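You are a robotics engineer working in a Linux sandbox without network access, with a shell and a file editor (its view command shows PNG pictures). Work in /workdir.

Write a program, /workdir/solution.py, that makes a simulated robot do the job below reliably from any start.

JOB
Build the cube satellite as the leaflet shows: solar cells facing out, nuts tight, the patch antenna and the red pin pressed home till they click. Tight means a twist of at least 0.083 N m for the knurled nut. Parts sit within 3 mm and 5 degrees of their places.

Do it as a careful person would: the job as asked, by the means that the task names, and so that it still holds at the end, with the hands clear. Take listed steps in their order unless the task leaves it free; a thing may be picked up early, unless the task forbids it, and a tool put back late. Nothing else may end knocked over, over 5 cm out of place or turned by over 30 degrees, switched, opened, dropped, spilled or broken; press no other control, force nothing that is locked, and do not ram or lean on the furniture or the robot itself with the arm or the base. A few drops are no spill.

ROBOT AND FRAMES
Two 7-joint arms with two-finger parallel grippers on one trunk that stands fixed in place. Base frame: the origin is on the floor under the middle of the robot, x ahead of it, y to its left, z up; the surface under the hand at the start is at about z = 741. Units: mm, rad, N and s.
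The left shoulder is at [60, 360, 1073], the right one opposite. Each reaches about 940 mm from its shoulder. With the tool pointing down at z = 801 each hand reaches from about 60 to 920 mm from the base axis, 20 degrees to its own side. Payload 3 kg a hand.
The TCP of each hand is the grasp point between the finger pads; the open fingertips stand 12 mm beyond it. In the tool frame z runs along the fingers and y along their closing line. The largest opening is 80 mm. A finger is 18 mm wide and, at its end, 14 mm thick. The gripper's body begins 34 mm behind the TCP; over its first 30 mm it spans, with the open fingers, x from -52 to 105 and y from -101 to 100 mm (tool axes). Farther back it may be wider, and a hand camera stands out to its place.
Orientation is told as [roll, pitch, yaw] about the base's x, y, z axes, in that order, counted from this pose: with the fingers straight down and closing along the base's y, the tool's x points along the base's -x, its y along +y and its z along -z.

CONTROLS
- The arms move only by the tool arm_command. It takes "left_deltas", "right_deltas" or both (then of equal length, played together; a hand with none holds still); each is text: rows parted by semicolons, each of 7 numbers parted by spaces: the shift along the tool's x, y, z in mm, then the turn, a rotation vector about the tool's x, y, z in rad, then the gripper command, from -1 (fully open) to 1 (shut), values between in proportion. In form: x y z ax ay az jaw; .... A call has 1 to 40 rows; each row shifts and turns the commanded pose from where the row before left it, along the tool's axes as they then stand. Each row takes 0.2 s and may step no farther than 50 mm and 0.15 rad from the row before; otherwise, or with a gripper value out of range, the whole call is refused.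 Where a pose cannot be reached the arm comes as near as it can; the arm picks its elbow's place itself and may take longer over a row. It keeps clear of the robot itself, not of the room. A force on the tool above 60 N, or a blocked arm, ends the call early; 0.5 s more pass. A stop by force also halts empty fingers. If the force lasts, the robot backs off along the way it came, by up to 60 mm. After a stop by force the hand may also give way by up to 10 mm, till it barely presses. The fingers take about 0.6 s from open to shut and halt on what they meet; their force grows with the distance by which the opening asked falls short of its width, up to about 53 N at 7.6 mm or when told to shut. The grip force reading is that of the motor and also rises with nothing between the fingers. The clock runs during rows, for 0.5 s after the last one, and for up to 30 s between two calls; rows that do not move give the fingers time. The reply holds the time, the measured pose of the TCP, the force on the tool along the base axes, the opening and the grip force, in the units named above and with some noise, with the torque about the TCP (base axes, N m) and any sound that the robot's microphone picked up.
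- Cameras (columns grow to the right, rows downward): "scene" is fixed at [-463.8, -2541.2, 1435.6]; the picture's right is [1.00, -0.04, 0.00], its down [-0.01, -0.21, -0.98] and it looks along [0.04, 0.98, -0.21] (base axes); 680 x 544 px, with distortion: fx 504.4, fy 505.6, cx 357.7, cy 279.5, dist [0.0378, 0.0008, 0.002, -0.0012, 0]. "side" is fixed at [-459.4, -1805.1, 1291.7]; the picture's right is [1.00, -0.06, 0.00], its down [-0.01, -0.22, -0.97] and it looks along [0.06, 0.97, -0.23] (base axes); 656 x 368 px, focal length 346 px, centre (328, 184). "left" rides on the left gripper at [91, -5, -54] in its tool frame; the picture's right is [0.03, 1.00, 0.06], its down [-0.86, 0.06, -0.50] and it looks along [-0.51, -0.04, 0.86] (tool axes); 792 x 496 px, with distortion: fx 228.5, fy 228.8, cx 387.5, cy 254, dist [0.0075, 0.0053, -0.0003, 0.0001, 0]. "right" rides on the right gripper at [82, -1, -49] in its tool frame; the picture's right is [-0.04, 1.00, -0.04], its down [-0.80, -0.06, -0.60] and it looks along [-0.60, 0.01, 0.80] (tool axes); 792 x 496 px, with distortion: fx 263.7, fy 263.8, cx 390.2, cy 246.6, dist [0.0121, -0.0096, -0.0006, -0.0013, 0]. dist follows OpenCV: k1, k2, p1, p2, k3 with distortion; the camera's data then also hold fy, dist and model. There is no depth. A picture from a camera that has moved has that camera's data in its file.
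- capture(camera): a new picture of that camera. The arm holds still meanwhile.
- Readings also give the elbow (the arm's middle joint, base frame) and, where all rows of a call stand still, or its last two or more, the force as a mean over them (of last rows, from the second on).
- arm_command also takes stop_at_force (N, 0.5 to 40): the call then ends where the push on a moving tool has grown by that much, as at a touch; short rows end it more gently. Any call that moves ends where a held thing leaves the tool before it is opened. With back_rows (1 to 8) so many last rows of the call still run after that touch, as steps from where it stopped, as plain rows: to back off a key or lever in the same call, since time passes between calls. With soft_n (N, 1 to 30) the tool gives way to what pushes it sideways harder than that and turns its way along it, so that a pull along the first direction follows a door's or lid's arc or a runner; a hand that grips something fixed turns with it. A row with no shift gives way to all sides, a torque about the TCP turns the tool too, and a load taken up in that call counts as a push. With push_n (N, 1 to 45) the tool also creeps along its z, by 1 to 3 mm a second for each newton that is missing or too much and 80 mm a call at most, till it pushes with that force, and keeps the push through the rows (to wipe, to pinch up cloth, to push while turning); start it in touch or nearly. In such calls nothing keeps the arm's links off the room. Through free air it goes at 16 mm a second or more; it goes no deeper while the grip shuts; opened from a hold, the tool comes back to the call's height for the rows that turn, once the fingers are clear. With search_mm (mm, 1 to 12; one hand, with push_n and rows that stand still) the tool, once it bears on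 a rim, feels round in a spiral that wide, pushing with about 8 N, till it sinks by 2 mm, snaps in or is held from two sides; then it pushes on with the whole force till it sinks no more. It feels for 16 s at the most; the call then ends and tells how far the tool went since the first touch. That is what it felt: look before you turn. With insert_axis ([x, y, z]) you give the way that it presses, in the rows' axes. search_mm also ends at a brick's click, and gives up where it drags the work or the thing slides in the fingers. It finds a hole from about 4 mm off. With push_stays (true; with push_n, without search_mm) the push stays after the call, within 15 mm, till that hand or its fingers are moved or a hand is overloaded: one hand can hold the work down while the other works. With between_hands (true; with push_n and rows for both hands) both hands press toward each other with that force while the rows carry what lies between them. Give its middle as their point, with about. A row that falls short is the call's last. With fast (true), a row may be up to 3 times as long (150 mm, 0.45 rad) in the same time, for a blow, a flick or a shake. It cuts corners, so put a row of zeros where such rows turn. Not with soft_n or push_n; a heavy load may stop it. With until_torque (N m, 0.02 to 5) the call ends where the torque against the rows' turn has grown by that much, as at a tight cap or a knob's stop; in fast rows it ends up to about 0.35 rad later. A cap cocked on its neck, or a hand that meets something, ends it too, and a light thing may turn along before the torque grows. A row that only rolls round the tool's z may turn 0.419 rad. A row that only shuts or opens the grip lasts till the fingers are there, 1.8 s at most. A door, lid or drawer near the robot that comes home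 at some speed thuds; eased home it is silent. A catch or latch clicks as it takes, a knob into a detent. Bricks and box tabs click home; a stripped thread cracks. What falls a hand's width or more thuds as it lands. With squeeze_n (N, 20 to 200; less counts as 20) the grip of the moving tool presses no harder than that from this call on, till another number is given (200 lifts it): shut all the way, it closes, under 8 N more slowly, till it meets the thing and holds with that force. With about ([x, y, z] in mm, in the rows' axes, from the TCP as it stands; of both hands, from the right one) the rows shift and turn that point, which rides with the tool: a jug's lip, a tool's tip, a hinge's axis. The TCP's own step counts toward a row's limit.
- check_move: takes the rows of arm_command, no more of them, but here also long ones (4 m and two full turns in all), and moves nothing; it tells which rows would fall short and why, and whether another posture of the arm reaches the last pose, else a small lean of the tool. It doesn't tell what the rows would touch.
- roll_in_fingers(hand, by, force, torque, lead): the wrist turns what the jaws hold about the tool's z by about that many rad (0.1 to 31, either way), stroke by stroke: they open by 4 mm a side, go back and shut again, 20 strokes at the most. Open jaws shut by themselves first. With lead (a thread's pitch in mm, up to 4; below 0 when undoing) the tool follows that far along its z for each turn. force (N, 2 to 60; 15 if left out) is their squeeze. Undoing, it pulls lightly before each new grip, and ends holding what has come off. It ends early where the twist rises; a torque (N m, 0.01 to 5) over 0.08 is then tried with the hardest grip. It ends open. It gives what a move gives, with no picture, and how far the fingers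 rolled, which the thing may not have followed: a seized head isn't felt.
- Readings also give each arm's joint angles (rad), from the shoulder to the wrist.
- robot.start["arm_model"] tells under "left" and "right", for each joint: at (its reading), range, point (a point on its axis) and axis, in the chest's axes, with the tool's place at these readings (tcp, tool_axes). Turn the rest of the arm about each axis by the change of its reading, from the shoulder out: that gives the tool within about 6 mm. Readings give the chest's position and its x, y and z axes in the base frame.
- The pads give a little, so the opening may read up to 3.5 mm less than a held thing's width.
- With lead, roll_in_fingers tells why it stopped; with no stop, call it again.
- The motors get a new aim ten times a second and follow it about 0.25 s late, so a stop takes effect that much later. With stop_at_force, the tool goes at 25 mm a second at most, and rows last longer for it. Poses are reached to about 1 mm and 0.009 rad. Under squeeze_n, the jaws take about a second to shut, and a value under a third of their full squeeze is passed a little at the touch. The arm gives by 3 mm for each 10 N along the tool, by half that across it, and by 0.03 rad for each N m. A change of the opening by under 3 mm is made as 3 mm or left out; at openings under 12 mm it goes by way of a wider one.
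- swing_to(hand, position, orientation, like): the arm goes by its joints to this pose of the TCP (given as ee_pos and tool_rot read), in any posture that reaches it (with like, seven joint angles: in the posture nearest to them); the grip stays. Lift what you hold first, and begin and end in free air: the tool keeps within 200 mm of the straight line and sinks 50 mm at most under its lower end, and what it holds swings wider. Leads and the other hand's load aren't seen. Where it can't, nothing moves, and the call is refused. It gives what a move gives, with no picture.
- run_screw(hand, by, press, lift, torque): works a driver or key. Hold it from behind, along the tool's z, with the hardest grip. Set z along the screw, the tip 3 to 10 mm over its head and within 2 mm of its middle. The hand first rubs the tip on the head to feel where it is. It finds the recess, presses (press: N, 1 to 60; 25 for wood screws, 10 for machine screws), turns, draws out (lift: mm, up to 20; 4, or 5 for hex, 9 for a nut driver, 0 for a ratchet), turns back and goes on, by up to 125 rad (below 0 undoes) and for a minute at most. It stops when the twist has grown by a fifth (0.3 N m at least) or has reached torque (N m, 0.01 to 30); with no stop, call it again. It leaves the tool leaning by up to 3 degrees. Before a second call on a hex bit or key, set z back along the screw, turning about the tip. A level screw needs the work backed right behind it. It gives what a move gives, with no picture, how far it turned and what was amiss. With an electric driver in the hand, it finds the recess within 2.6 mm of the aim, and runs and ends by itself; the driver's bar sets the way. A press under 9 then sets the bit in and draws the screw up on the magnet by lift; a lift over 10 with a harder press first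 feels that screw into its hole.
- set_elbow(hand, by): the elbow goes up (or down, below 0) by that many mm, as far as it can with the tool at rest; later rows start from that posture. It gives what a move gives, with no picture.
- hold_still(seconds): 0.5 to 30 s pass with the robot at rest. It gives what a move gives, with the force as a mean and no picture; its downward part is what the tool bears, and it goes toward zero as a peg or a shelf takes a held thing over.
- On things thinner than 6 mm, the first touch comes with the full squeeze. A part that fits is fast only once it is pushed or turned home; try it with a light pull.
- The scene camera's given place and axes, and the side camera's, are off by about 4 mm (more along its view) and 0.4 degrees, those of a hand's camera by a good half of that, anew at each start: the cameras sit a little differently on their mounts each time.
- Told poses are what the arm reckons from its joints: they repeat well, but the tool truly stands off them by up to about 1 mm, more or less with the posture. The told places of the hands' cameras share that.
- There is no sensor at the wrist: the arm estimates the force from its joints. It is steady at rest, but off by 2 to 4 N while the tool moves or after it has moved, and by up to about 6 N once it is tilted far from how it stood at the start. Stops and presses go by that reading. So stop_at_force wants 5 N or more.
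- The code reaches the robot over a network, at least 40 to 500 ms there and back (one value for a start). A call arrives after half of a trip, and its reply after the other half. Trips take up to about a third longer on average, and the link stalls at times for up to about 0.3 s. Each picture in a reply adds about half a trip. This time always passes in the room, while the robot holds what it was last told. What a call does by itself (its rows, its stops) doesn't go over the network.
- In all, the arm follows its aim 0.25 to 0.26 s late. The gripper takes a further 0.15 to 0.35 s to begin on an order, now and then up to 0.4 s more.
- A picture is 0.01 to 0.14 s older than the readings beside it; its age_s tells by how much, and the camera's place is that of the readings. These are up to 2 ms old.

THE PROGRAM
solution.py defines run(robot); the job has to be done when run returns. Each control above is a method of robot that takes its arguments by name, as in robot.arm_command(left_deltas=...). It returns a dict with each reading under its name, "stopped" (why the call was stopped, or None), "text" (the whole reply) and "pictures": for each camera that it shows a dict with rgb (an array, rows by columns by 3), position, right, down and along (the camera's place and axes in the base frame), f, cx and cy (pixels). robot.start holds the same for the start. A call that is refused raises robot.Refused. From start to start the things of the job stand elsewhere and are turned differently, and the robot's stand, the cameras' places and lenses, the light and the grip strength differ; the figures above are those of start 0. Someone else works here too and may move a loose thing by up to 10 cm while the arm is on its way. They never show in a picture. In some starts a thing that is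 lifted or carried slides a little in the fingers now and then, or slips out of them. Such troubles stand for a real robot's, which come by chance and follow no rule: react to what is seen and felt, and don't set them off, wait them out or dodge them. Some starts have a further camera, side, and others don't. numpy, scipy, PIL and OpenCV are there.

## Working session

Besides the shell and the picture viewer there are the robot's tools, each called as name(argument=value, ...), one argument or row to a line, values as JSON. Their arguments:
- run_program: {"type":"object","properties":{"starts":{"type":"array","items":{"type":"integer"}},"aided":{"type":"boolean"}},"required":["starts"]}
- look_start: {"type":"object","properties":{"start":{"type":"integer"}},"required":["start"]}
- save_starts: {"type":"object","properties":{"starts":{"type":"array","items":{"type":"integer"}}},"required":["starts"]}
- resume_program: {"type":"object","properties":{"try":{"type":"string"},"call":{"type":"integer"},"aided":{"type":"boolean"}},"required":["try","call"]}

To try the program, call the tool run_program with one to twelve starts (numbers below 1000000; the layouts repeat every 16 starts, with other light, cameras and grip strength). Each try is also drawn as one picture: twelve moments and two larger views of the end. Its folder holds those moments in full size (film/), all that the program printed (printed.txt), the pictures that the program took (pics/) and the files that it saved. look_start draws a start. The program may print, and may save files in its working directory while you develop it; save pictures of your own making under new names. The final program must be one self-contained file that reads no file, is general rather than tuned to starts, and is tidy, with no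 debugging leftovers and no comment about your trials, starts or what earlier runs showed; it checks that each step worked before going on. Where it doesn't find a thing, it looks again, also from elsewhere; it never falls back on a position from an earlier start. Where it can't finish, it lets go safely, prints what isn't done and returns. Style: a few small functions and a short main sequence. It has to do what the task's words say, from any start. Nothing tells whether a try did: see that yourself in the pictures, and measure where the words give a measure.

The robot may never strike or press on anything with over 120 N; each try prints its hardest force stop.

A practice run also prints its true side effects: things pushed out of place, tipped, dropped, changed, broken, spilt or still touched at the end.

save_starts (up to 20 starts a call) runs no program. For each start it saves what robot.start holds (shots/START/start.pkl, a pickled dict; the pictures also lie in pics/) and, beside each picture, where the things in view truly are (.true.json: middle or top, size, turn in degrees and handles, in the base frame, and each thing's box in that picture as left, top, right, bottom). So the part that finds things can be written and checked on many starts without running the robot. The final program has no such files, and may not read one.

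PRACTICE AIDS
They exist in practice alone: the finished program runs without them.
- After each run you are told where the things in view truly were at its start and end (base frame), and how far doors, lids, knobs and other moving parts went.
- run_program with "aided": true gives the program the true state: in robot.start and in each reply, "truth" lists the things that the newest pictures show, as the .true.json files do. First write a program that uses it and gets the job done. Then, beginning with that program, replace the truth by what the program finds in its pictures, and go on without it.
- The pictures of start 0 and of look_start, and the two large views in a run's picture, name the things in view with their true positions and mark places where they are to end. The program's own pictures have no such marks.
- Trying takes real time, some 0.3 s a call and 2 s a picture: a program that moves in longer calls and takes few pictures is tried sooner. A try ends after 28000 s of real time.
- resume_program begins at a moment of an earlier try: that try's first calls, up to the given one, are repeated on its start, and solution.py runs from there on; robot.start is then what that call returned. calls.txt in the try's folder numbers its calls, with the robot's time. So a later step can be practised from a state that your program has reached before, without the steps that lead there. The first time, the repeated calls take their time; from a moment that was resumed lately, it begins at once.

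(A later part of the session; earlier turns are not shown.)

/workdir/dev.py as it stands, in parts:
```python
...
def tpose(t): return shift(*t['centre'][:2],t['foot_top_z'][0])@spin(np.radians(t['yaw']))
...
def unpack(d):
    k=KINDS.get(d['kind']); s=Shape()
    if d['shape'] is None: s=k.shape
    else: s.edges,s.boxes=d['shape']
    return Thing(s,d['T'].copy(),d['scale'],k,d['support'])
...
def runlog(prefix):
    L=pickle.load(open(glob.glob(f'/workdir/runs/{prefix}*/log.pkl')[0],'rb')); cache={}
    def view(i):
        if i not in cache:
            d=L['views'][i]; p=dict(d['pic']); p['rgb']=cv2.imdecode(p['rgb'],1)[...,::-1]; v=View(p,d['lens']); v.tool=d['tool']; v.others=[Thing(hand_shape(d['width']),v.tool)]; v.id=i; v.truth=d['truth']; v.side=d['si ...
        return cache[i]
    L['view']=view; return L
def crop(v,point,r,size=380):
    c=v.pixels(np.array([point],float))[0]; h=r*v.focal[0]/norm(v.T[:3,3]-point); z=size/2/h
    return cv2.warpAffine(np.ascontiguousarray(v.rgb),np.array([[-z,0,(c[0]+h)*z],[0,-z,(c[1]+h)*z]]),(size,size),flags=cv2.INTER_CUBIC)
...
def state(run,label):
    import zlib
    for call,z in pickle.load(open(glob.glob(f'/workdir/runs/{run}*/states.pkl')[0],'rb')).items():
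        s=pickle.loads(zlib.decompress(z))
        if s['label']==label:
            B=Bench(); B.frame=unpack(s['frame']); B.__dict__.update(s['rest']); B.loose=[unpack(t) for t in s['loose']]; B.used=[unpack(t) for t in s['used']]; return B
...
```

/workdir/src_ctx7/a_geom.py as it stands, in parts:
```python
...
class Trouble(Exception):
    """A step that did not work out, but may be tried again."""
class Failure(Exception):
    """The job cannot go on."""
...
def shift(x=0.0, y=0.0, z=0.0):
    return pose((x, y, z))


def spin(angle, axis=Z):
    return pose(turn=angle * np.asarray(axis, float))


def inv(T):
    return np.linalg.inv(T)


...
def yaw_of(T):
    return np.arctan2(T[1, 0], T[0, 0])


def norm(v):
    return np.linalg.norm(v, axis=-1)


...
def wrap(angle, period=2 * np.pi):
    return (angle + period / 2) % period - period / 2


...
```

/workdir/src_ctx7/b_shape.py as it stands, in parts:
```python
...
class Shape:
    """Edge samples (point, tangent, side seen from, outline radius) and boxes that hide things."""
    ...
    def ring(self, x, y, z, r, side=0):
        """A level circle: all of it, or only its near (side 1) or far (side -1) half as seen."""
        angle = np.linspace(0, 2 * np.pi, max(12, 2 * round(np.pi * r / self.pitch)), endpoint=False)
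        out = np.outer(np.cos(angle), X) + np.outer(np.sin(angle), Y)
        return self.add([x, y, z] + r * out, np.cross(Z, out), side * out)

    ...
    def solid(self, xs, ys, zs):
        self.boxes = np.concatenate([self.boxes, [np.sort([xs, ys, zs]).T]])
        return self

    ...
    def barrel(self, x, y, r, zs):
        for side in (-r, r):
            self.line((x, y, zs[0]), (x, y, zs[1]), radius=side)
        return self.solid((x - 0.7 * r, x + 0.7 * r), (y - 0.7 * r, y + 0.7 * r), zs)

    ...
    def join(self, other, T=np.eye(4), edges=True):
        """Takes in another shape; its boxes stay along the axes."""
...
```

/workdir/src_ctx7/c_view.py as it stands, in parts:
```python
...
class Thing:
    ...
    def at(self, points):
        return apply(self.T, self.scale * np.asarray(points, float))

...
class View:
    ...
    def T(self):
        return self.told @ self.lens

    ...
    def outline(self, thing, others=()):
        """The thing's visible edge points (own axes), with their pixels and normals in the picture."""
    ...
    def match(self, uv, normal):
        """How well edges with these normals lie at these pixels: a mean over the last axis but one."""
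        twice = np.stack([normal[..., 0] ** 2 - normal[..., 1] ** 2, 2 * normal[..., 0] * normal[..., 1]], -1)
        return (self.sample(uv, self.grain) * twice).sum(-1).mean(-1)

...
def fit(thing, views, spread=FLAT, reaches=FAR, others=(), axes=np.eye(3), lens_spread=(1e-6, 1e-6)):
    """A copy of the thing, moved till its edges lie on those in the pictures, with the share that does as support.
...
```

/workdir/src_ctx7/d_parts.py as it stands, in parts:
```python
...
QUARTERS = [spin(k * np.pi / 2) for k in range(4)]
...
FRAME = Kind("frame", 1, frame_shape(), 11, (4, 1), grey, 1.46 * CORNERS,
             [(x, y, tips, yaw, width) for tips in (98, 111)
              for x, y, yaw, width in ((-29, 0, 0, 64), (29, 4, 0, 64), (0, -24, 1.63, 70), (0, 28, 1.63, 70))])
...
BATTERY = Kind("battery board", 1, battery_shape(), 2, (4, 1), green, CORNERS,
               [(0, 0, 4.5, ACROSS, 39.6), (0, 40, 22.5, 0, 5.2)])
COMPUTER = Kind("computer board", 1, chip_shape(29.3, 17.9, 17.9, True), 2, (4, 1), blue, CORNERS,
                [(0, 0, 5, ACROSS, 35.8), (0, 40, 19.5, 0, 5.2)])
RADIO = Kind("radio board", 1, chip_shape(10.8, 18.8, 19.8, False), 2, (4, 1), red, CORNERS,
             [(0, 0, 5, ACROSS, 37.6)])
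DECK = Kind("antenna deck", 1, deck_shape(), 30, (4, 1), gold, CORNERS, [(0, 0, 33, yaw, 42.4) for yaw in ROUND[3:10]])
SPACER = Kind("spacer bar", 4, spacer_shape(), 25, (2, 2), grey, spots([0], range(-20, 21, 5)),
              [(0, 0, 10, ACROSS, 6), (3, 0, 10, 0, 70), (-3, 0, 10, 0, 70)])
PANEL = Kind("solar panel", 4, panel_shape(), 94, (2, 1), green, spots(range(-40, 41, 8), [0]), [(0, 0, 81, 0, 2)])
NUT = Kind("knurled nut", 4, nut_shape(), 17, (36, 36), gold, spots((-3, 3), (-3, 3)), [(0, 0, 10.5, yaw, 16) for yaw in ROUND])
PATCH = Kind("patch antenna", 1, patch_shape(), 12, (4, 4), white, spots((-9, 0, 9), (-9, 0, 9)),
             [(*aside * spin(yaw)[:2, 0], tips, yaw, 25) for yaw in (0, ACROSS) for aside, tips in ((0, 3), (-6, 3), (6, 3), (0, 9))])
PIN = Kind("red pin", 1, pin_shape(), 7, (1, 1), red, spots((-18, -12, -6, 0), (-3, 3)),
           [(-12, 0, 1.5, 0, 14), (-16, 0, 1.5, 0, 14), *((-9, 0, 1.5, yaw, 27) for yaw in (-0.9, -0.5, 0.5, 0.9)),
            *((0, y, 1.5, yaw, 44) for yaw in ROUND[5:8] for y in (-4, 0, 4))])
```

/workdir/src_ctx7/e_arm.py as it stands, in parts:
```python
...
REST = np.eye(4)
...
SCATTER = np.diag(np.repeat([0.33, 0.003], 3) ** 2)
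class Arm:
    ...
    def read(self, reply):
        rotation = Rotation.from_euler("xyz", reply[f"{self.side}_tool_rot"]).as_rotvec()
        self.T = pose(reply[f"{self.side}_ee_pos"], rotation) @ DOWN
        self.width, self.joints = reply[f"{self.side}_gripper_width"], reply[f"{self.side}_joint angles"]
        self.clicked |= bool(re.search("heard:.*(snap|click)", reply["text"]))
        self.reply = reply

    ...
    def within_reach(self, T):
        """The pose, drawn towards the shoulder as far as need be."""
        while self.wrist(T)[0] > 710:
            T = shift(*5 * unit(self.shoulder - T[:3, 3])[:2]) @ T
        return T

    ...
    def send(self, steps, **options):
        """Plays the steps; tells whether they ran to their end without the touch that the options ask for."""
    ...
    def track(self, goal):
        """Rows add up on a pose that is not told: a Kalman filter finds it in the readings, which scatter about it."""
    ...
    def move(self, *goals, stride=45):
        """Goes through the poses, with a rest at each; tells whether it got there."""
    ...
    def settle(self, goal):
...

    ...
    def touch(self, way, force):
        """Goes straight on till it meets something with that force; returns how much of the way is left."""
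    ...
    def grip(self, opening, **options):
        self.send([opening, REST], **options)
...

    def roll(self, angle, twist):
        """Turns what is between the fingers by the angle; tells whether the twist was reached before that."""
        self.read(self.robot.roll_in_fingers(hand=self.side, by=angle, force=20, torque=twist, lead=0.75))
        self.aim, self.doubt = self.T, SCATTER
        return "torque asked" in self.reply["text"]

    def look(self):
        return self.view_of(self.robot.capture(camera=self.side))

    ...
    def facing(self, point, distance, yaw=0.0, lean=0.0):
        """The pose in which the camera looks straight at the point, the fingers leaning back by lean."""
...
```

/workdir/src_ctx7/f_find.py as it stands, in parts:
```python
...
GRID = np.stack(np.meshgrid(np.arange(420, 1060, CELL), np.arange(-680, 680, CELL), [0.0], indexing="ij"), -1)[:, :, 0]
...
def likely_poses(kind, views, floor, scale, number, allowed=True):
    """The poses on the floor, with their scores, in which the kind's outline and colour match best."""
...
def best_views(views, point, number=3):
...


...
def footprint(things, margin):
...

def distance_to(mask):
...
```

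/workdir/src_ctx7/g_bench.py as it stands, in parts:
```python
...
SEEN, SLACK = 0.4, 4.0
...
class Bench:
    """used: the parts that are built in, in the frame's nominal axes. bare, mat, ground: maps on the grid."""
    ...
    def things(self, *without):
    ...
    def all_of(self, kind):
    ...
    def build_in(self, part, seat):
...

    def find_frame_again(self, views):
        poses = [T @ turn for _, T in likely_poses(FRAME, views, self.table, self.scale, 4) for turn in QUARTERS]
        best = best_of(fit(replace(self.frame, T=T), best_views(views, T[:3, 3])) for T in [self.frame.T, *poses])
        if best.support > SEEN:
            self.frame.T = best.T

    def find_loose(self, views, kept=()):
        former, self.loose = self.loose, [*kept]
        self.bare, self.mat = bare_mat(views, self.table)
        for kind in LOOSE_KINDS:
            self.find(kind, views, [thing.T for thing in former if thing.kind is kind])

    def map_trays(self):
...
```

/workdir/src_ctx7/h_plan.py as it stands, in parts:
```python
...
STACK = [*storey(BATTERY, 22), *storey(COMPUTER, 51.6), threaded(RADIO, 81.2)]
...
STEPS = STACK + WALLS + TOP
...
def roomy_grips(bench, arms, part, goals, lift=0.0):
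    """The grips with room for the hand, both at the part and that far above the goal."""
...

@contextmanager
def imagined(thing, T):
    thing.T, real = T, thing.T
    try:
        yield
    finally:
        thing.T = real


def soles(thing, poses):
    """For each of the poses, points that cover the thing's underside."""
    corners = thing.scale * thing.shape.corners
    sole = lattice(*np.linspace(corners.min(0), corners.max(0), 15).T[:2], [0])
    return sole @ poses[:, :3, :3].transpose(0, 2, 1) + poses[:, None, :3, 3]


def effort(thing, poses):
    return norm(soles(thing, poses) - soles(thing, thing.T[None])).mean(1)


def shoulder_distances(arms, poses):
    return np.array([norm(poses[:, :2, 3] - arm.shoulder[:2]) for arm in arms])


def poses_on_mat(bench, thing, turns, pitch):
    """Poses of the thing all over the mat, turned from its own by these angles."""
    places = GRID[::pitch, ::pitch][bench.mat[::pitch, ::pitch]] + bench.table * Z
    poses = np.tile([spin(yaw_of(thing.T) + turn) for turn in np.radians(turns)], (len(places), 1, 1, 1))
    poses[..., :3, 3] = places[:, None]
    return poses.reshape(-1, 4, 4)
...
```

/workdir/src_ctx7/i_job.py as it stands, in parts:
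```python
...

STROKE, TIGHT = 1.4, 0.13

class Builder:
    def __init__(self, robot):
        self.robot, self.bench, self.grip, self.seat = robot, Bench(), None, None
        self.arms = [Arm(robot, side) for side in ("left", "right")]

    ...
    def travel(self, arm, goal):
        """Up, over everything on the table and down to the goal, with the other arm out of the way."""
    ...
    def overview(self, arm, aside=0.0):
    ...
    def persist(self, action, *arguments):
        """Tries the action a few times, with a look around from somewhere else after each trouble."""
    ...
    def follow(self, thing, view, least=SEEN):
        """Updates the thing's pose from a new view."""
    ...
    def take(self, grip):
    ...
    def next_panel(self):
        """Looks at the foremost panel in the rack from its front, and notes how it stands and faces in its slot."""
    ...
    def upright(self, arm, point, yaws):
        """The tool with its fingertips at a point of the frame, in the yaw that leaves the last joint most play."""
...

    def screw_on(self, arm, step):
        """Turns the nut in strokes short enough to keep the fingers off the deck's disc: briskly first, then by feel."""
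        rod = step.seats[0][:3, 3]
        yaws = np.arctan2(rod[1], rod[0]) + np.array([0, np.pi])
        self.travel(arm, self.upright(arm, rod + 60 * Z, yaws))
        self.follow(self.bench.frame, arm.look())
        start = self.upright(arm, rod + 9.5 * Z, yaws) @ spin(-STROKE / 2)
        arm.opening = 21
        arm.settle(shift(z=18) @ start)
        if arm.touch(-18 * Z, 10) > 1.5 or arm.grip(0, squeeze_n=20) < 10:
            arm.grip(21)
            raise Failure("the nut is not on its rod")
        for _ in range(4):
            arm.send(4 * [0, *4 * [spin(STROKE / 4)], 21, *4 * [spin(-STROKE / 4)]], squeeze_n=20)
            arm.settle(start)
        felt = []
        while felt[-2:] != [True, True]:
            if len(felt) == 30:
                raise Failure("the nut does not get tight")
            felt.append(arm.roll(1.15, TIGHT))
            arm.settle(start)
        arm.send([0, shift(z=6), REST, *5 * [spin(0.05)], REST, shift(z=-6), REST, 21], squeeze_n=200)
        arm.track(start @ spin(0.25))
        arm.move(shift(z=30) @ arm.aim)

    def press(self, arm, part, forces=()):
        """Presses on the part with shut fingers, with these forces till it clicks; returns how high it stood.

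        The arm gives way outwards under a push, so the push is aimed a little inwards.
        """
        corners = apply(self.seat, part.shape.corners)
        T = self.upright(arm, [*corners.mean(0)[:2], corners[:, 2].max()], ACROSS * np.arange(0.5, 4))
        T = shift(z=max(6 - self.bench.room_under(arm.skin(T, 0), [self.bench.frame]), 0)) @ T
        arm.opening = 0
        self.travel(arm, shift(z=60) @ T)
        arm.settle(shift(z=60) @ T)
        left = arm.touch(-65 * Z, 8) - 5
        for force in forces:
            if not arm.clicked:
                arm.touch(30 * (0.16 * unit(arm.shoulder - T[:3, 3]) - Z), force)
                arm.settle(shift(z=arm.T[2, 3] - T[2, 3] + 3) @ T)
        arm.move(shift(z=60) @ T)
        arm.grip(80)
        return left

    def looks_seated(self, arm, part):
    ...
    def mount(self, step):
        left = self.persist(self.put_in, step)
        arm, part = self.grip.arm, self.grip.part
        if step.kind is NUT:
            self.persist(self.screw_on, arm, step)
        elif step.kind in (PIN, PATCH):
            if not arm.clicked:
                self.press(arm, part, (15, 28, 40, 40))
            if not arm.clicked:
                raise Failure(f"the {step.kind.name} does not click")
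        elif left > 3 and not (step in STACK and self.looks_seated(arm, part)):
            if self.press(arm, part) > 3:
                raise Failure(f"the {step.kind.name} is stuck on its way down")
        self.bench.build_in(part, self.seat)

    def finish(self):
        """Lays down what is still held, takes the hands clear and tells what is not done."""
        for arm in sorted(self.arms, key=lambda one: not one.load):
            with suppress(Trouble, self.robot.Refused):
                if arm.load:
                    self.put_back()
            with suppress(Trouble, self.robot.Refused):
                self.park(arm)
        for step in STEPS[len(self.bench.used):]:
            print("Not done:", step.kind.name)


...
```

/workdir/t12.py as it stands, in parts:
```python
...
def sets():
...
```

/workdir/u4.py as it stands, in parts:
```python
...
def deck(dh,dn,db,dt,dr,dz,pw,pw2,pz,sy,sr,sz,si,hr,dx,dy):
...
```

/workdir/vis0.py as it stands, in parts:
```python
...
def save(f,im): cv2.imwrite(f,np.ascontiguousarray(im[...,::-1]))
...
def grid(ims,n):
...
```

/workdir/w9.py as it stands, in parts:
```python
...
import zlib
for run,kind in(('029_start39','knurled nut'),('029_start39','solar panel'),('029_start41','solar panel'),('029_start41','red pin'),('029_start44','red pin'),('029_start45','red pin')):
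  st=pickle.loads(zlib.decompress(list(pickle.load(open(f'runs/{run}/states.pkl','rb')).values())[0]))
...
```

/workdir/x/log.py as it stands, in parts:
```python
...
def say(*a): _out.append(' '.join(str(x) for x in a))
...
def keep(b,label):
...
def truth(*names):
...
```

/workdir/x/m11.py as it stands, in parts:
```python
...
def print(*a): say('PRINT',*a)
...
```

```bash
cd /workdir && export OMP_NUM_THREADS=1 && cat > t13.py <<'EOF'
from t12 import *
import time
seen={}
for run,label,vs,msg in sets():
    seen[run,label]=seen.get((run,label),0)+1
    if seen[run,label]>(3 if run[:3]>'029' else 1) or run[:3]=='027': continue
    if len(sys.argv)>1 and not any(a in run for a in sys.argv[1:]): continue
    B=state(run,label) if label else state('030'+run[3:],'step11'); L=runlog(run); V=[L['view'](i) for i in vs]
    tr=[t for v in V for t in v.truth or [] if 'frame' in t['name']][-1]; TT=tpose(tr); t0=time.time()
    row=[]
    tops=[p for p in B.used if p.kind in (BATTERY,COMPUTER,RADIO,DECK)][-1:]
    for kind,z in [(FRAME,0)]+[(p.kind,p.T[2,3]) for p in tops]:
        poses=[shift(z=-B.scale*z)@T@turn for _,T in likely_poses(kind,V,B.table+B.scale*z,B.scale,3) for turn in QUARTERS]
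        r=sorted((fit(replace(B.frame,T=T),best_views(V,T[:3,3])) for T in poses),key=lambda t:-t.support)
        row.append(kind.name[:4]+' '+' '.join('%.2f(%.0f,%.0f)'%(t.support,norm((t.T-TT)[:2,3]),np.degrees(wrap(yaw_of(t.T)-yaw_of(TT)))) for t in r[:3]))
        bad=[t.support for t in r if norm((t.T-TT)[:2,3])>8]; row.append('far %.2f |'%max(bad,default=0))
    print(run[1:3]+run[-3:],label,*row,flush=True)
EOF
time python3 t13.py
```

```text
29t37 survey fram 0.23(938,-171) 0.23(946,20) 0.19(946,108) far 0.23 |
29t38 survey fram 0.77(1,-0) 0.76(1,-0) 0.76(1,-0) far 0.00 |
29t38 step9 fram 0.60(0,-0) 0.43(1,-180) 0.41(382,15) far 0.41 | radi 0.60(0,-0) 0.47(1,180) 0.39(1,-179) far 0.22 |
29t38 rack fram 0.61(1,0) 0.46(1,-180) 0.38(1,-89) far 0.37 | radi 0.62(1,-0) 0.47(1,-180) 0.44(1,-180) far 0.22 |
29t39 arranged fram 0.68(0,-0) 0.68(0,-0) 0.68(0,-0) far 0.00 |
29t39 step12 fram 0.07(154,83) 0.07(152,174) 0.06(155,-97) far 0.07 | ante 0.62(1,-0) 0.56(1,180) 0.55(1,90) far 0.00 |
29t39 step15 fram 0.12(224,-8) 0.12(224,82) 0.11(223,171) far 0.12 | ante 0.63(1,0) 0.60(1,-180) 0.60(1,90) far 0.00 |
29t40 survey fram 0.77(1,0) 0.76(1,-0) 0.76(1,-0) far 0.00 |
29t40 arranged fram 0.77(1,0) 0.77(1,0) 0.77(1,0) far 0.00 |
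29t41 step2 fram 0.67(0,-0) 0.55(0,180) 0.45(0,-90) far 0.29 | batt 0.45(2,1) 0.42(2,-178) 0.41(1,2) far 0.00 |
29t42 survey fram 0.75(1,0) 0.75(1,0) 0.75(1,0) far 0.00 |
29t43 step13 fram 0.27(415,90) 0.26(415,0) 0.26(415,-90) far 0.27 | ante 0.70(1,0) 0.63(1,-180) 0.62(1,-90) far 0.00 |
29t43 step14 fram 0.36(396,5) 0.36(396,-85) 0.36(396,95) far 0.36 | ante 0.74(1,-0) 0.67(1,90) 0.67(1,-90) far 0.00 |
29t44 survey fram 0.77(1,-0) 0.77(1,-0) 0.77(1,-0) far 0.00 |
29t44 step5 fram 0.67(1,-0) 0.67(1,-0) 0.58(1,0) far 0.00 | comp 0.67(1,-0) 0.67(1,-0) 0.54(1,180) far 0.05 |
29t45 survey fram 0.61(2,-0) 0.60(2,-0) 0.47(2,90) far 0.16 |
29t46 survey fram 0.79(1,0) 0.56(0,-90) 0.55(4,-180) far 0.20 |
29t47 step2 fram 0.66(0,-0) 0.66(0,-0) 0.66(0,-0) far 0.00 | batt 0.66(0,-0) 0.66(0,-0) 0.55(0,180) far 0.30 |
29t47 step15 fram 0.11(226,65) 0.11(228,-115) 0.10(225,65) far 0.11 | ante 0.63(0,-0) 0.63(0,-0) 0.61(0,180) far 0.00 |
30t49 step12 fram 0.26(460,154) 0.26(460,-26) 0.26(460,-116) far 0.26 | ante 0.65(1,-0) 0.57(1,180) 0.57(1,90) far 0.00 |
30t51 survey fram 0.72(0,0) 0.72(0,0) 0.52(0,180) far 0.17 |
30t51 step11 fram 0.50(416,-98) 0.50(416,-8) 0.50(416,172) far 0.50 | ante 0.62(1,1) 0.54(1,-179) 0.54(1,91) far 0.20 |
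30t51 step11 fram 0.57(429,82) 0.57(429,172) 0.56(429,-98) far 0.57 | ante 0.71(0,-0) 0.63(0,180) 0.62(0,-90) far 0.28 |
30t51 step11 fram 0.26(420,89) 0.26(420,-1) 0.26(420,-91) far 0.26 | ante 0.66(0,0) 0.66(0,0) 0.59(0,-90) far 0.00 |
30t52 rack fram 0.69(1,-0) 0.69(1,-0) 0.58(1,180) far 0.30 | radi 0.69(1,-0) 0.59(1,180) 0.52(1,-90) far 0.00 |
31t51 None fram 0.48(422,-4) 0.48(422,86) 0.48(422,176) far 0.48 | ante 0.60(1,0) 0.55(1,90) 0.55(1,-90) far 0.26 |
31t51 None fram 0.57(422,-4) 0.57(422,176) 0.56(422,-94) far 0.57 | ante 0.64(1,-0) 0.57(1,180) 0.57(1,90) far 0.22 |
31t51 None fram 0.34(415,-178) 0.34(415,92) 0.33(415,-88) far 0.34 | ante 0.67(1,0) 0.66(1,-0) 0.60(1,-90) far 0.25 |
32t52 None fram 0.21(434,127) 0.21(546,139) 0.21(546,49) far 0.21 | ante 0.64(1,1) 0.57(1,-179) 0.56(1,91) far 0.00 |
32t52 None fram 0.31(438,131) 0.26(438,-49) 0.25(438,41) far 0.31 | ante 0.66(1,1) 0.58(1,-179) 0.58(1,91) far 0.00 |
32t52 None fram 0.21(544,-134) 0.21(544,-44) 0.21(545,136) far 0.21 | ante 0.67(1,1) 0.59(1,-89) 0.58(1,-179) far 0.00 |
real	8m37.172s
user	8m35.068s
sys	0m2.100s
```

```bash
cd /workdir && export OMP_NUM_THREADS=1 && cat > w12.py <<'EOF'
from dev import *
ims=[]
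L=runlog('029_start43')
for i in (65,66,72):
    v=L['view'](i); n=[t for t in v.truth if 'nut' in t['name'] and t['tilt']>20]
    print(i,[(t['centre'],t['tilt'],t['yaw'],t['size']) for t in n])
    if n: ims.append(crop(v,np.array(n[0]['centre']),40,300))
L=runlog('030_start50'); B=state('030_start50','step14')
for i,p in ((67,[748.7,-240,748]),(68,[695.5,-8,887]),(69,[693.7,-10.5,857]),(75,[693.7,-10.5,853]),(77,[693.7,-10.5,853])):
    ims.append(crop(L['view'](i),np.array(p),22,300))
save('v/t.png',grid(ims,4))
EOF
python3 w12.py
```

```text
65 [([690.0, -54.0, 757.0], 180, -165.0, [16.0, 16.0, 17.0])]
66 [([690.0, -54.0, 757.0], 180, -165.0, [16.0, 16.0, 17.0])]
72 [([690.0, -54.0, 757.0], 180, -165.0, [16.0, 16.0, 17.0])]
```

View /workdir/v/t.png

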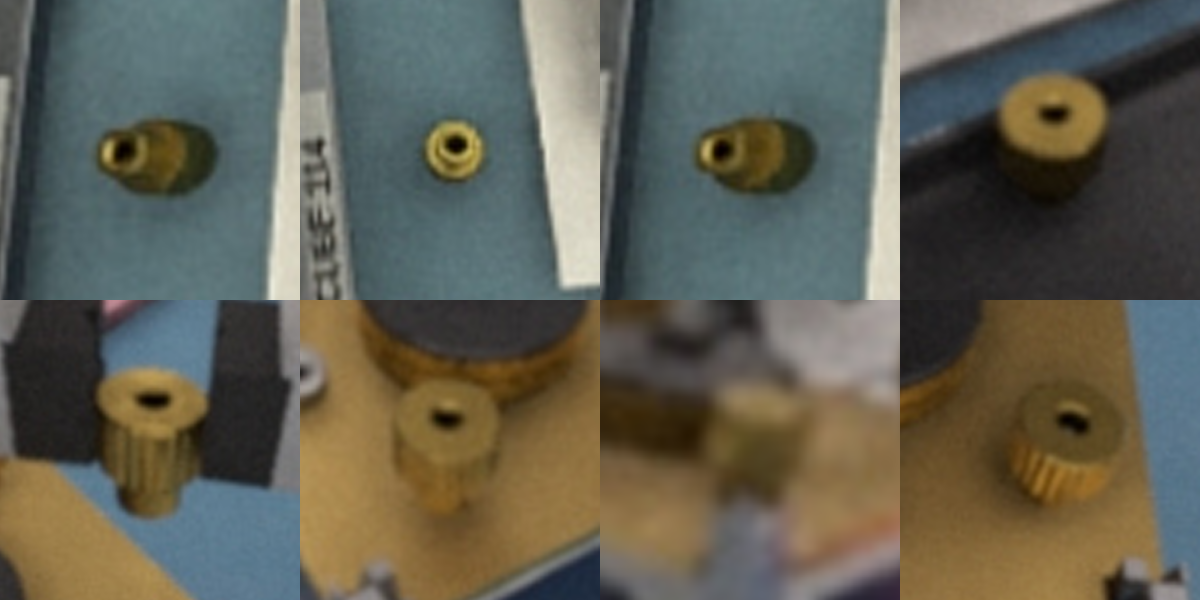

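```bash
cd /workdir && export OMP_NUM_THREADS=1 && cat > w13.py <<'EOF'
from dev import *
sets=[]
for run in ('030_start49','030_start50','030_start51','030_start52','029_start43','029_start44'):
    L=runlog(run)
    for f in L['fits']:
        if f['who']=='firm' and f['thing']['kind']=='knurled nut' and len(f['views'])==1: sets.append((unpack(f['thing']),L['view'](f['views'][0])))
print(len(sets))
def off(shape):
    o=[]
    for t,v in sets:
        t=replace(t,shape=shape); p,uv,n=v.outline(t)
        if len(p): o.append(v.match(uv[None],n)[0])
    return round(float(np.mean(o)),2)
print('knurl bottom',[(z,off(Shape(1).ring(0,0,z,7.5,1).solid((0,1),(0,1),(50,51)))) for z in (4,5,5.5,6,6.5,7,7.5,8,9)])
print('shank r',[(r,off(Shape(1).barrel(0,0,r,(0,3)))) for r in (3.5,4,4.25,4.5,4.75,5,5.5)])
print('shank bottom',[(z,off(Shape(1).ring(0,0,z,4.5,1).solid((0,1),(0,1),(50,51)))) for z in (-2,-1,-.5,0,.5,1,2)])
print('knurl r',[(r,off(Shape(1).barrel(0,0,r,(8,16)))) for r in (6.5,7,7.25,7.5,7.75,8,8.5)])
ims=[]
for run in ('030_start50','030_start52'):
  L=runlog(run)
  for f in [f for f in L['fits'] if f['thing']['kind']=='spacer bar' and f['who'] in('firm','follow')][:6:2]:
    t=unpack(f['thing']); ims.append(crop(L['view'](f['views'][-1]),t.at(14*Z),45,300))
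  B=state(run,'survey'); t=B.all_of(SPACER)[0]; ims.append(crop(L['view'](5),t.at(14*Z),90,300))
save('v/t.png',grid(ims,4))
EOF
python3 w13.py; cat t10.py
```

```text
18
knurl bottom [(4, 0.08), (5, -0.13), (5.5, -0.14), (6, -0.07), (6.5, 0.03), (7, 0.13), (7.5, 0.16), (8, 0.09), (9, -0.12)]
shank r [(3.5, 0.16), (4, 0.3), (4.25, 0.37), (4.5, 0.43), (4.75, 0.47), (5, 0.46), (5.5, 0.32)]
shank bottom [(-2, 0.2), (-1, 0.43), (-0.5, 0.53), (0, 0.55), (0.5, 0.49), (1, 0.35), (2, 0.06)]
knurl r [(6.5, nan), (7, nan), (7.25, nan), (7.5, nan), (7.75, nan), (8, nan), (8.5, nan)]
from dev import *
# detection regression: args = old survey numbers or run prefixes
import time
K={'battery':BATTERY,'computer':COMPUTER,'radio':RADIO,'deck':DECK,'spacer':SPACER,'nut':NUT,'patch':PATCH,'safety':PIN,'rack':RACK}
C=pickle.load(open('cals2.pkl','rb'))
def data(n):
    b=Bench()
    if '_' not in n:
        n=int(n); d=load(n); b.frame=cached_bench(n).frame; truth=d['truth']
        for s in('left','right'): d['lens'][s][:]=C[n,s][0]
        V=[v for k,v in d['V'].items() if k.split('_')[1] in('start','side','mid')]
    else:
        L=runlog(n); V=[L['view'](i) for i in range(6)]; b.frame=state(n,'survey').frame; truth=[t for v in L['views'][:16] for t in v['truth'] or []]
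    b.table=b.frame.T[2,3]; return b,V,truth
def one(n):
    cv2.setNumThreads(1); b,V,truth=data(n); t0=time.time(); b.find_loose(V); row=[]
    for name,k in K.items():
        tr=[tpose(t) for t in truth if name in t['name']]
        if name=='rack' and truth: tr=[tpose(min((t for t in truth if 'solar' in t['name']),key=lambda t:t['centre'][0]))@shift(0,31*b.scale,-5)]
        o=[]
        for th in b.all_of(k):
            e=[inv(T)@th.T for T in tr if norm(T[:2,3]-th.T[:2,3])<12]
            bad=e and(norm(e[0][:3,3])>3 or abs(wrap(yaw_of(e[0]),2*np.pi/k.turns[1]))>.1)
            o.append('%d%s'%(100*th.support,'?' if not e and truth else '!%s%.0f'%(e[0][:3,3].round(0),np.degrees(yaw_of(e[0]))) if bad else ''))
        row.append(name[:3]+':'+','.join(o)+(' MISSING' if len(o)<k.count else ''))
    print(n,' '.join(row),'%.0fs'%(time.time()-t0),flush=True)
ALL=[*map(str,STARTS),'026_start32','027_start33','027_start34','027_start35','027_start36']
if __name__=='__main__':
    from multiprocessing import Pool
    Pool(2).map(one,sys.argv[1:] or ALL,1)
numpy/_core/fromnumeric.py:3860: RuntimeWarning: Mean of empty slice.
  return _methods._mean(a, axis=axis, dtype=dtype,
numpy/_core/_methods.py:144: RuntimeWarning: invalid value encountered in scalar divide
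  ret = ret.dtype.type(ret / rcount)
```

View /workdir/v/t.png

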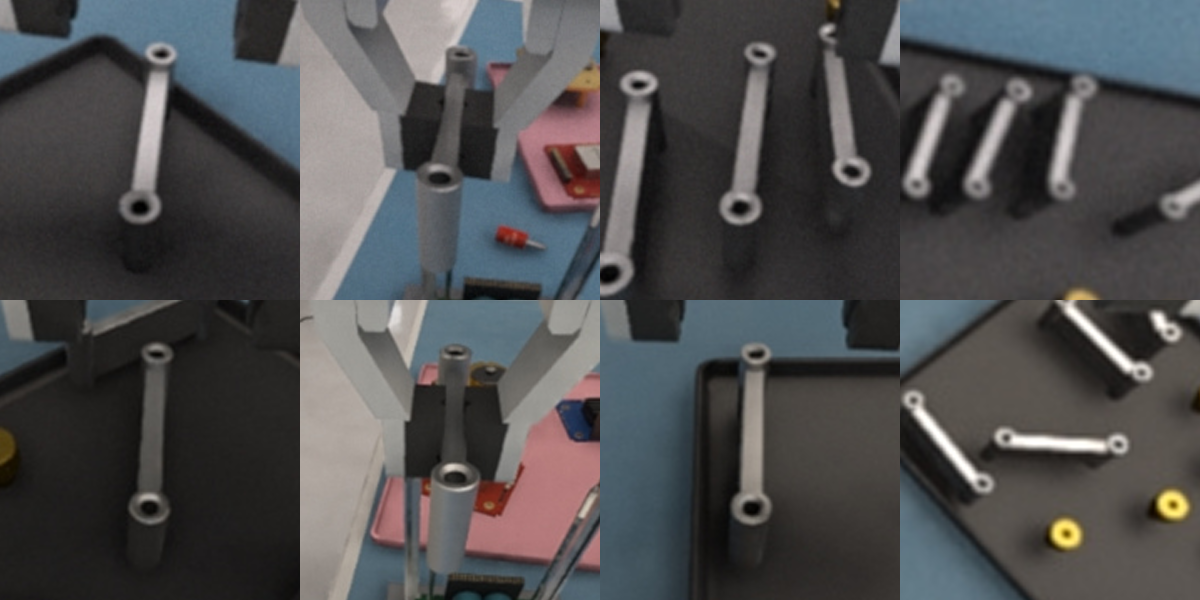

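```bash
cd /workdir && export OMP_NUM_THREADS=1 && cat ed.py && python3 - <<'EOF'
from ed import *
s=open('src/i_job.py').read()
a=s.index('    def screw_on('); b=s.index('    def press(')
s=s[:a]+'''    @contextmanager
    def at_nut(self, arm, rod):
        """Has the fingers on the nut, where a stroke begins. Strokes may move the frame, so it is looked at first."""
        yaws = np.arctan2(rod[1], rod[0]) + np.array([0, np.pi])
        above_nut = self.upright(arm, rod + 50 * Z, yaws) @ spin(-STROKE / 2)
        arm.opening = 21
        self.travel(arm, above_nut)
        self.follow(self.bench.frame, arm.look())
        start = self.upright(arm, rod + 10.7 * Z, yaws) @ spin(-STROKE / 2)
        arm.settle(shift(z=16) @ start)
        try:
            if arm.touch(-16 * Z, 10) > 1.5 or arm.grip(0, squeeze_n=20) < 10:
                raise Trouble("the nut is not on its rod")
            yield start
        finally:
            arm.grip(21)
            arm.move(shift(z=39) @ arm.aim)

    def screw_on(self, arm, rod):
        """Turns the nut down in strokes short enough to keep the fingers off the deck's disc, and nips it up."""
        for batch in range(14):
            with self.at_nut(arm, rod) as start:
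                if batch > 3 and arm.feels_tight(start) and arm.feels_tight(start):
                    arm.send([0, shift(z=6), REST, *5 * [spin(NIP / 5)], REST, shift(z=-6), REST], squeeze_n=200)
                    return arm.track(start @ spin(NIP))
                arm.send(4 * [0, *4 * [spin(STROKE / 4)], 21, *4 * [spin(-STROKE / 4)]], squeeze_n=20)
        raise Failure("the nut does not get tight")

'''+s[b:]
s=s.replace("STROKE, TIGHT = 1.4, 0.13","STROKE, NIP = 1.4, 0.25")
s=s.replace('''        if step.kind is NUT:
            self.persist(self.screw_on, arm, step)
        elif step.kind in (PIN, PATCH):''','''        if step.kind in (PIN, PATCH):''')
s=s.replace('''        elif left > 3 and not (step in STACK and self.looks_seated(arm, part)):''','''        elif left > 3 and step.kind is not NUT and not (step in STACK and self.looks_seated(arm, part)):''')
s=s.replace('''        self.bench.build_in(part, self.seat)

    def finish(self):
        """Lays down what is still held, takes the hands clear and tells what is not done."""''','''        self.bench.build_in(part, self.seat)
        if step.kind is NUT:
            self.persist(self.screw_on, arm, self.seat[:3, 3])
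        self.done += 1

    def finish(self):
        """Lays down what is still held, takes the hands clear and tells what is not done."""''')
s=s.replace("for step in STEPS[len(self.bench.used):]:\n            print(","for step in STEPS[self.done:]:\n            print(")
s=s.replace("self.robot, self.bench, self.grip, self.seat = robot, Bench(), None, None","self.robot, self.bench, self.grip, self.seat, self.done = robot, Bench(), None, None, 0")
open('src/i_job.py','w').write(s)
s=open('src/e_arm.py').read()
a=s.index('    def roll('); b=s.index('    def look(')
s=s[:a]+'''    def feels_tight(self, start):
        """Gives the nut between the fingers one stroke, and goes back; tells whether the twist rose on the way."""
        self.read(self.robot.roll_in_fingers(hand=self.side, by=1.15, force=20, torque=0.13, lead=0.75))
        self.aim, self.doubt, tight = self.T, SCATTER, "torque asked" in self.reply["text"]
        self.opening = 21
        self.move(start)
        return tight

'''+s[b:]
open('src/e_arm.py','w').write(s)
s=open('src/g_bench.py').read()
a=s.index('    def find_frame_again('); b=s.index('    def find_loose(')
s=s[:a]+'''    def find_frame_again(self, views):
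        """Finds the frame by its foot or, once that is on, by the deck."""
        mark = next((part for part in self.used if part.kind is DECK), Thing(None, np.eye(4), kind=FRAME))
        height, frame = self.scale * mark.T[2, 3], self.frame
        poses = likely_poses(mark.kind, views, self.table + height, self.scale, 3, self.mat)
        tries = [fit(replace(frame, T=T), best_views(views, T[:3, 3]))
                 for T in [frame.T, *(shift(z=-height) @ T @ turn for _, T in poses for turn in QUARTERS)]]
        best = max(tries, key=lambda one: one.support - 0.02 * abs(yaw_of(inv(frame.T) @ one.T)))
        if best.support > SEEN:
            frame.T = best.T

'''+s[b:]
open('src/g_bench.py','w').write(s)
EOF
cat > x/m12.py <<'EOF'
_print=print
def print(*a): say('PRINT',*a)
def main(b):
    B=b.bench; spots_=[]
    plan=[(SPACER,0),(SPACER,0.3),(NUT,0),(NUT,0.2),(NUT,0.5),(PATCH,0),(PANEL,0),(PANEL,0.05)]
    for kind,tilt in plan:
      try:
        if kind is PANEL: b.next_panel()
        part=B.all_of(kind)[0]
        g=next(roomy_grips(B,b.arms,part,[part.T])); a=g.arm
        free=distance_to(footprint(B.things(),0)|(B.ground>0)|~B.mat)
        free=np.minimum(free,np.min([norm(GRID[...,:2]-p[:2])/2 for p in spots_]+[free],0))*(norm(GRID[...,:2]-a.shoulder[:2])<740)
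        p=GRID[np.unravel_index(free.argmax(),free.shape)]+B.table*Z; spots_.append(p); say('spot',kind.name,p,free.max())
        b.take(g); T=shift(*p-part.T[:3,3])@part.T@g.tool
        b.travel(a,shift(z=150)@T@spin(tilt,Y)); a.load=None; a.grip(g.width+25); a.send(5*[REST]); say(a.reply['text'][-80:])
        B.loose.remove(part)
        if kind is PANEL: B.used.append(part)
        a.opening=80; a.move(a.within_reach(a.facing(p,170,lean=0.3))); a.look(); truth(kind.name[-4:])
      except Exception as e: say(traceback.format_exc()[-300:])
    for a in b.arms: b.overview(a,40)
    keep(b,'dropped')
EOF
python3 mk.py x/m12.py 030_start52 arranged
```

```text
def sub(f,a,b,n=1):
    f=f if '/' in f else [x for x in __import__('glob').glob('/workdir/src/'+f+'*')][0]
    s=open(f).read(); assert s.count(a)>=1,(f,a); assert n!=1 or s.count(a)==1,('multi',f,a); open(f,'w').write(s.replace(a,b))
def cut(f,a,b,new=''):
    f=f if '/' in f else [x for x in __import__('glob').glob('/workdir/src/'+f+'*')][0]
    s=open(f).read(); i=s.index(a); j=s.index(b,i+1) if b else len(s); open(f,'w').write(s[:i]+new+s[j:])
030_start52 arranged call 55
```

resume_program(
  try="030_start52",
  call=55,
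  aided=true,
)

```text
start 52: the program ran to its end; ended at 327 s after 93 calls; force stops 0; side effects: cube nut3 on the floor; picture: runs/033_start52/film.png
truly, at the start (base frame, mm): satellite frame middle [668.0, 68.0, 792.0], turned 22.0 degrees; battery board middle [735.0, 299.0, 750.0], turned 101.0 degrees; spacer bar middle [765.0, -185.0, 749.0], turned 128.0 degrees; spacer bar middle [769.0, -242.0, 749.0], turned -1.0 degrees; computer board middle [724.0, 412.0, 750.0], turned -169.0 degrees; spacer bar middle [831.0, -268.0, 749.0], turned 130.0 degrees; spacer bar middle [861.0, -296.0, 749.0], turned 105.0 degrees; radio board middle [598.0, 287.0, 743.0], turned 76.0 degrees; antenna deck middle [600.0, 404.0, 759.0], turned 51.0 degrees; solar panel middle [752.0, -47.0, 781.0], turned -73.0 degrees; solar panel middle [784.0, -38.0, 781.0], turned -73.0 degrees; solar panel middle [815.0, -28.0, 781.0], turned -73.0 degrees; solar panel middle [846.0, -19.0, 781.0], turned -73.0 degrees; knurled nut middle [722.0, -246.0, 744.0], turned 103.0 degrees; knurled nut middle [740.0, -301.0, 744.0], turned -123.0 degrees; knurled nut middle [767.0, -337.0, 744.0], turned 2.0 degrees
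truly, at the end (base frame, mm): satellite frame middle [620.0, 100.0, 792.0], turned 8.0 degrees; battery board middle [735.0, 299.0, 750.0], turned 101.0 degrees; spacer bar middle [607.0, -190.0, 745.0], turned 125.0 degrees; spacer bar middle [675.0, -451.0, 737.0], turned 170.0 degrees; computer board middle [724.0, 412.0, 750.0], turned -169.0 degrees; spacer bar middle [831.0, -268.0, 749.0], turned 130.0 degrees; spacer bar middle [861.0, -296.0, 749.0], turned 105.0 degrees; radio board middle [598.0, 287.0, 743.0], turned 76.0 degrees; antenna deck middle [600.0, 404.0, 759.0], turned 51.0 degrees; solar panel middle [575.0, -303.0, 733.0], turned -20.0 degrees; solar panel middle [596.0, 767.0, 733.0], turned 61.0 degrees; solar panel middle [771.0, 52.0, 781.0], turned -25.0 degrees; solar panel middle [785.0, 82.0, 781.0], turned -25.0 degrees; knurled nut middle [722.0, -246.0, 744.0], turned 103.0 degrees; knurled nut middle [696.0, -573.0, 740.0], turned -45.0 degrees; knurled nut middle [598.0, -25.0, 740.0], turned 2.0 degrees
```

```bash
cd /workdir; grep -E "spot|true|heard|Trouble|Error" runs/033*/log.txt | grep -v "\.0 0 \[" | sed 's/^#.*heard/heard/' | cut -c1-170
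```

```text
spot spacer bar [ 668.  -470.   731.9] 95.20002
heard: thud
   true spacer bar [675.0, -451.0, 737.0] 170.0 90 [732.0, 741.0]
spot spacer bar [ 630.  -168.   731.9] 83.968994140625
heard: thud
   true spacer bar [607.0, -190.0, 745.0] 125.0 180 [732.0, 758.0]
   true spacer bar [675.0, -451.0, 737.0] 170.0 90 [732.0, 741.0]
spot knurled nut [598.  -26.  731.9] 61.575199127197266
heard: thud
spot knurled nut [ 790.  -480.   731.9] 61.204574992397426
heard: thud
   true knurled nut [696.0, -573.0, 740.0] -45.0 90 [731.0, 749.0]
spot knurled nut [ 620.  -362.   731.9] 57.968994140625
heard: thud
heard: thud, thud
heard: thud, thud
   true knurled nut [696.0, -573.0, 740.0] -45.0 90 [731.0, 749.0]
spot patch antenna [ 726.  -120.   731.9] 53.665631459994955
heard: thud
spot solar panel [ 600.  -252.   731.9] 44.36899185180664
heard: thud
   true solar panel [575.0, -303.0, 733.0] -20.0 90 [732.0, 734.0]
   true solar panel [758.0, 24.0, 781.0] -25.0 1 [737.0, 825.0]
   true solar panel [771.0, 53.0, 781.0] -25.0 1 [737.0, 825.0]
   true solar panel [785.0, 82.0, 781.0] -25.0 2 [737.0, 825.0]
spot solar panel [650.  678.  731.9] 168.0
heard: thud
   true solar panel [575.0, -303.0, 733.0] -20.0 90 [732.0, 734.0]
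   true solar panel [596.0, 767.0, 733.0] 61.0 90 [732.0, 734.0]
   true solar panel [771.0, 52.0, 781.0] -25.0 1 [737.0, 825.0]
   true solar panel [785.0, 82.0, 781.0] -25.0 2 [737.0, 825.0]
```

```bash
cd /workdir && export OMP_NUM_THREADS=1 && cat > w14.py <<'EOF'
from dev import *
L=runlog('033'); V=[L['view'](i) for i in range(len(L['views']))]; ims=[]
print([(t['name'],t['centre'],t['tilt']) for v in V[-4:] for t in v.truth if t['name'][:3] in('pat','knu')][-6:])
for p,lo in ([675,-451,737],1),([607,-190,745],3),([598,-25,740],5),([696,-573,740],7),([726,-120,738],11),([575,-303,733],13),([596,767,733],15):
    v=best_views(V[lo:],np.array(p,float),1)[0]; print(p,v.id); ims.append(crop(v,np.array(p),65 if lo>10 else 45,330))
ims.append(crop(V[5],np.array([607,-190,745]),45,330))
save('v/t.png',grid(ims,4))
EOF
python3 w14.py
```

```text
[('knurled nut', [722.0, -246.0, 744.0], 0), ('knurled nut', [696.0, -573.0, 740.0], 90), ('knurled nut', [598.0, -25.0, 740.0], 0), ('knurled nut', [722.0, -246.0, 744.0], 0), ('knurled nut', [696.0, -573.0, 740.0], 90), ('knurled nut', [598.0, -25.0, 740.0], 0)]
[675, -451, 737] 7
[607, -190, 745] 3
[598, -25, 740] 5
[696, -573, 740] 7
[726, -120, 738] 11
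[575, -303, 733] 13
[596, 767, 733] 15
```

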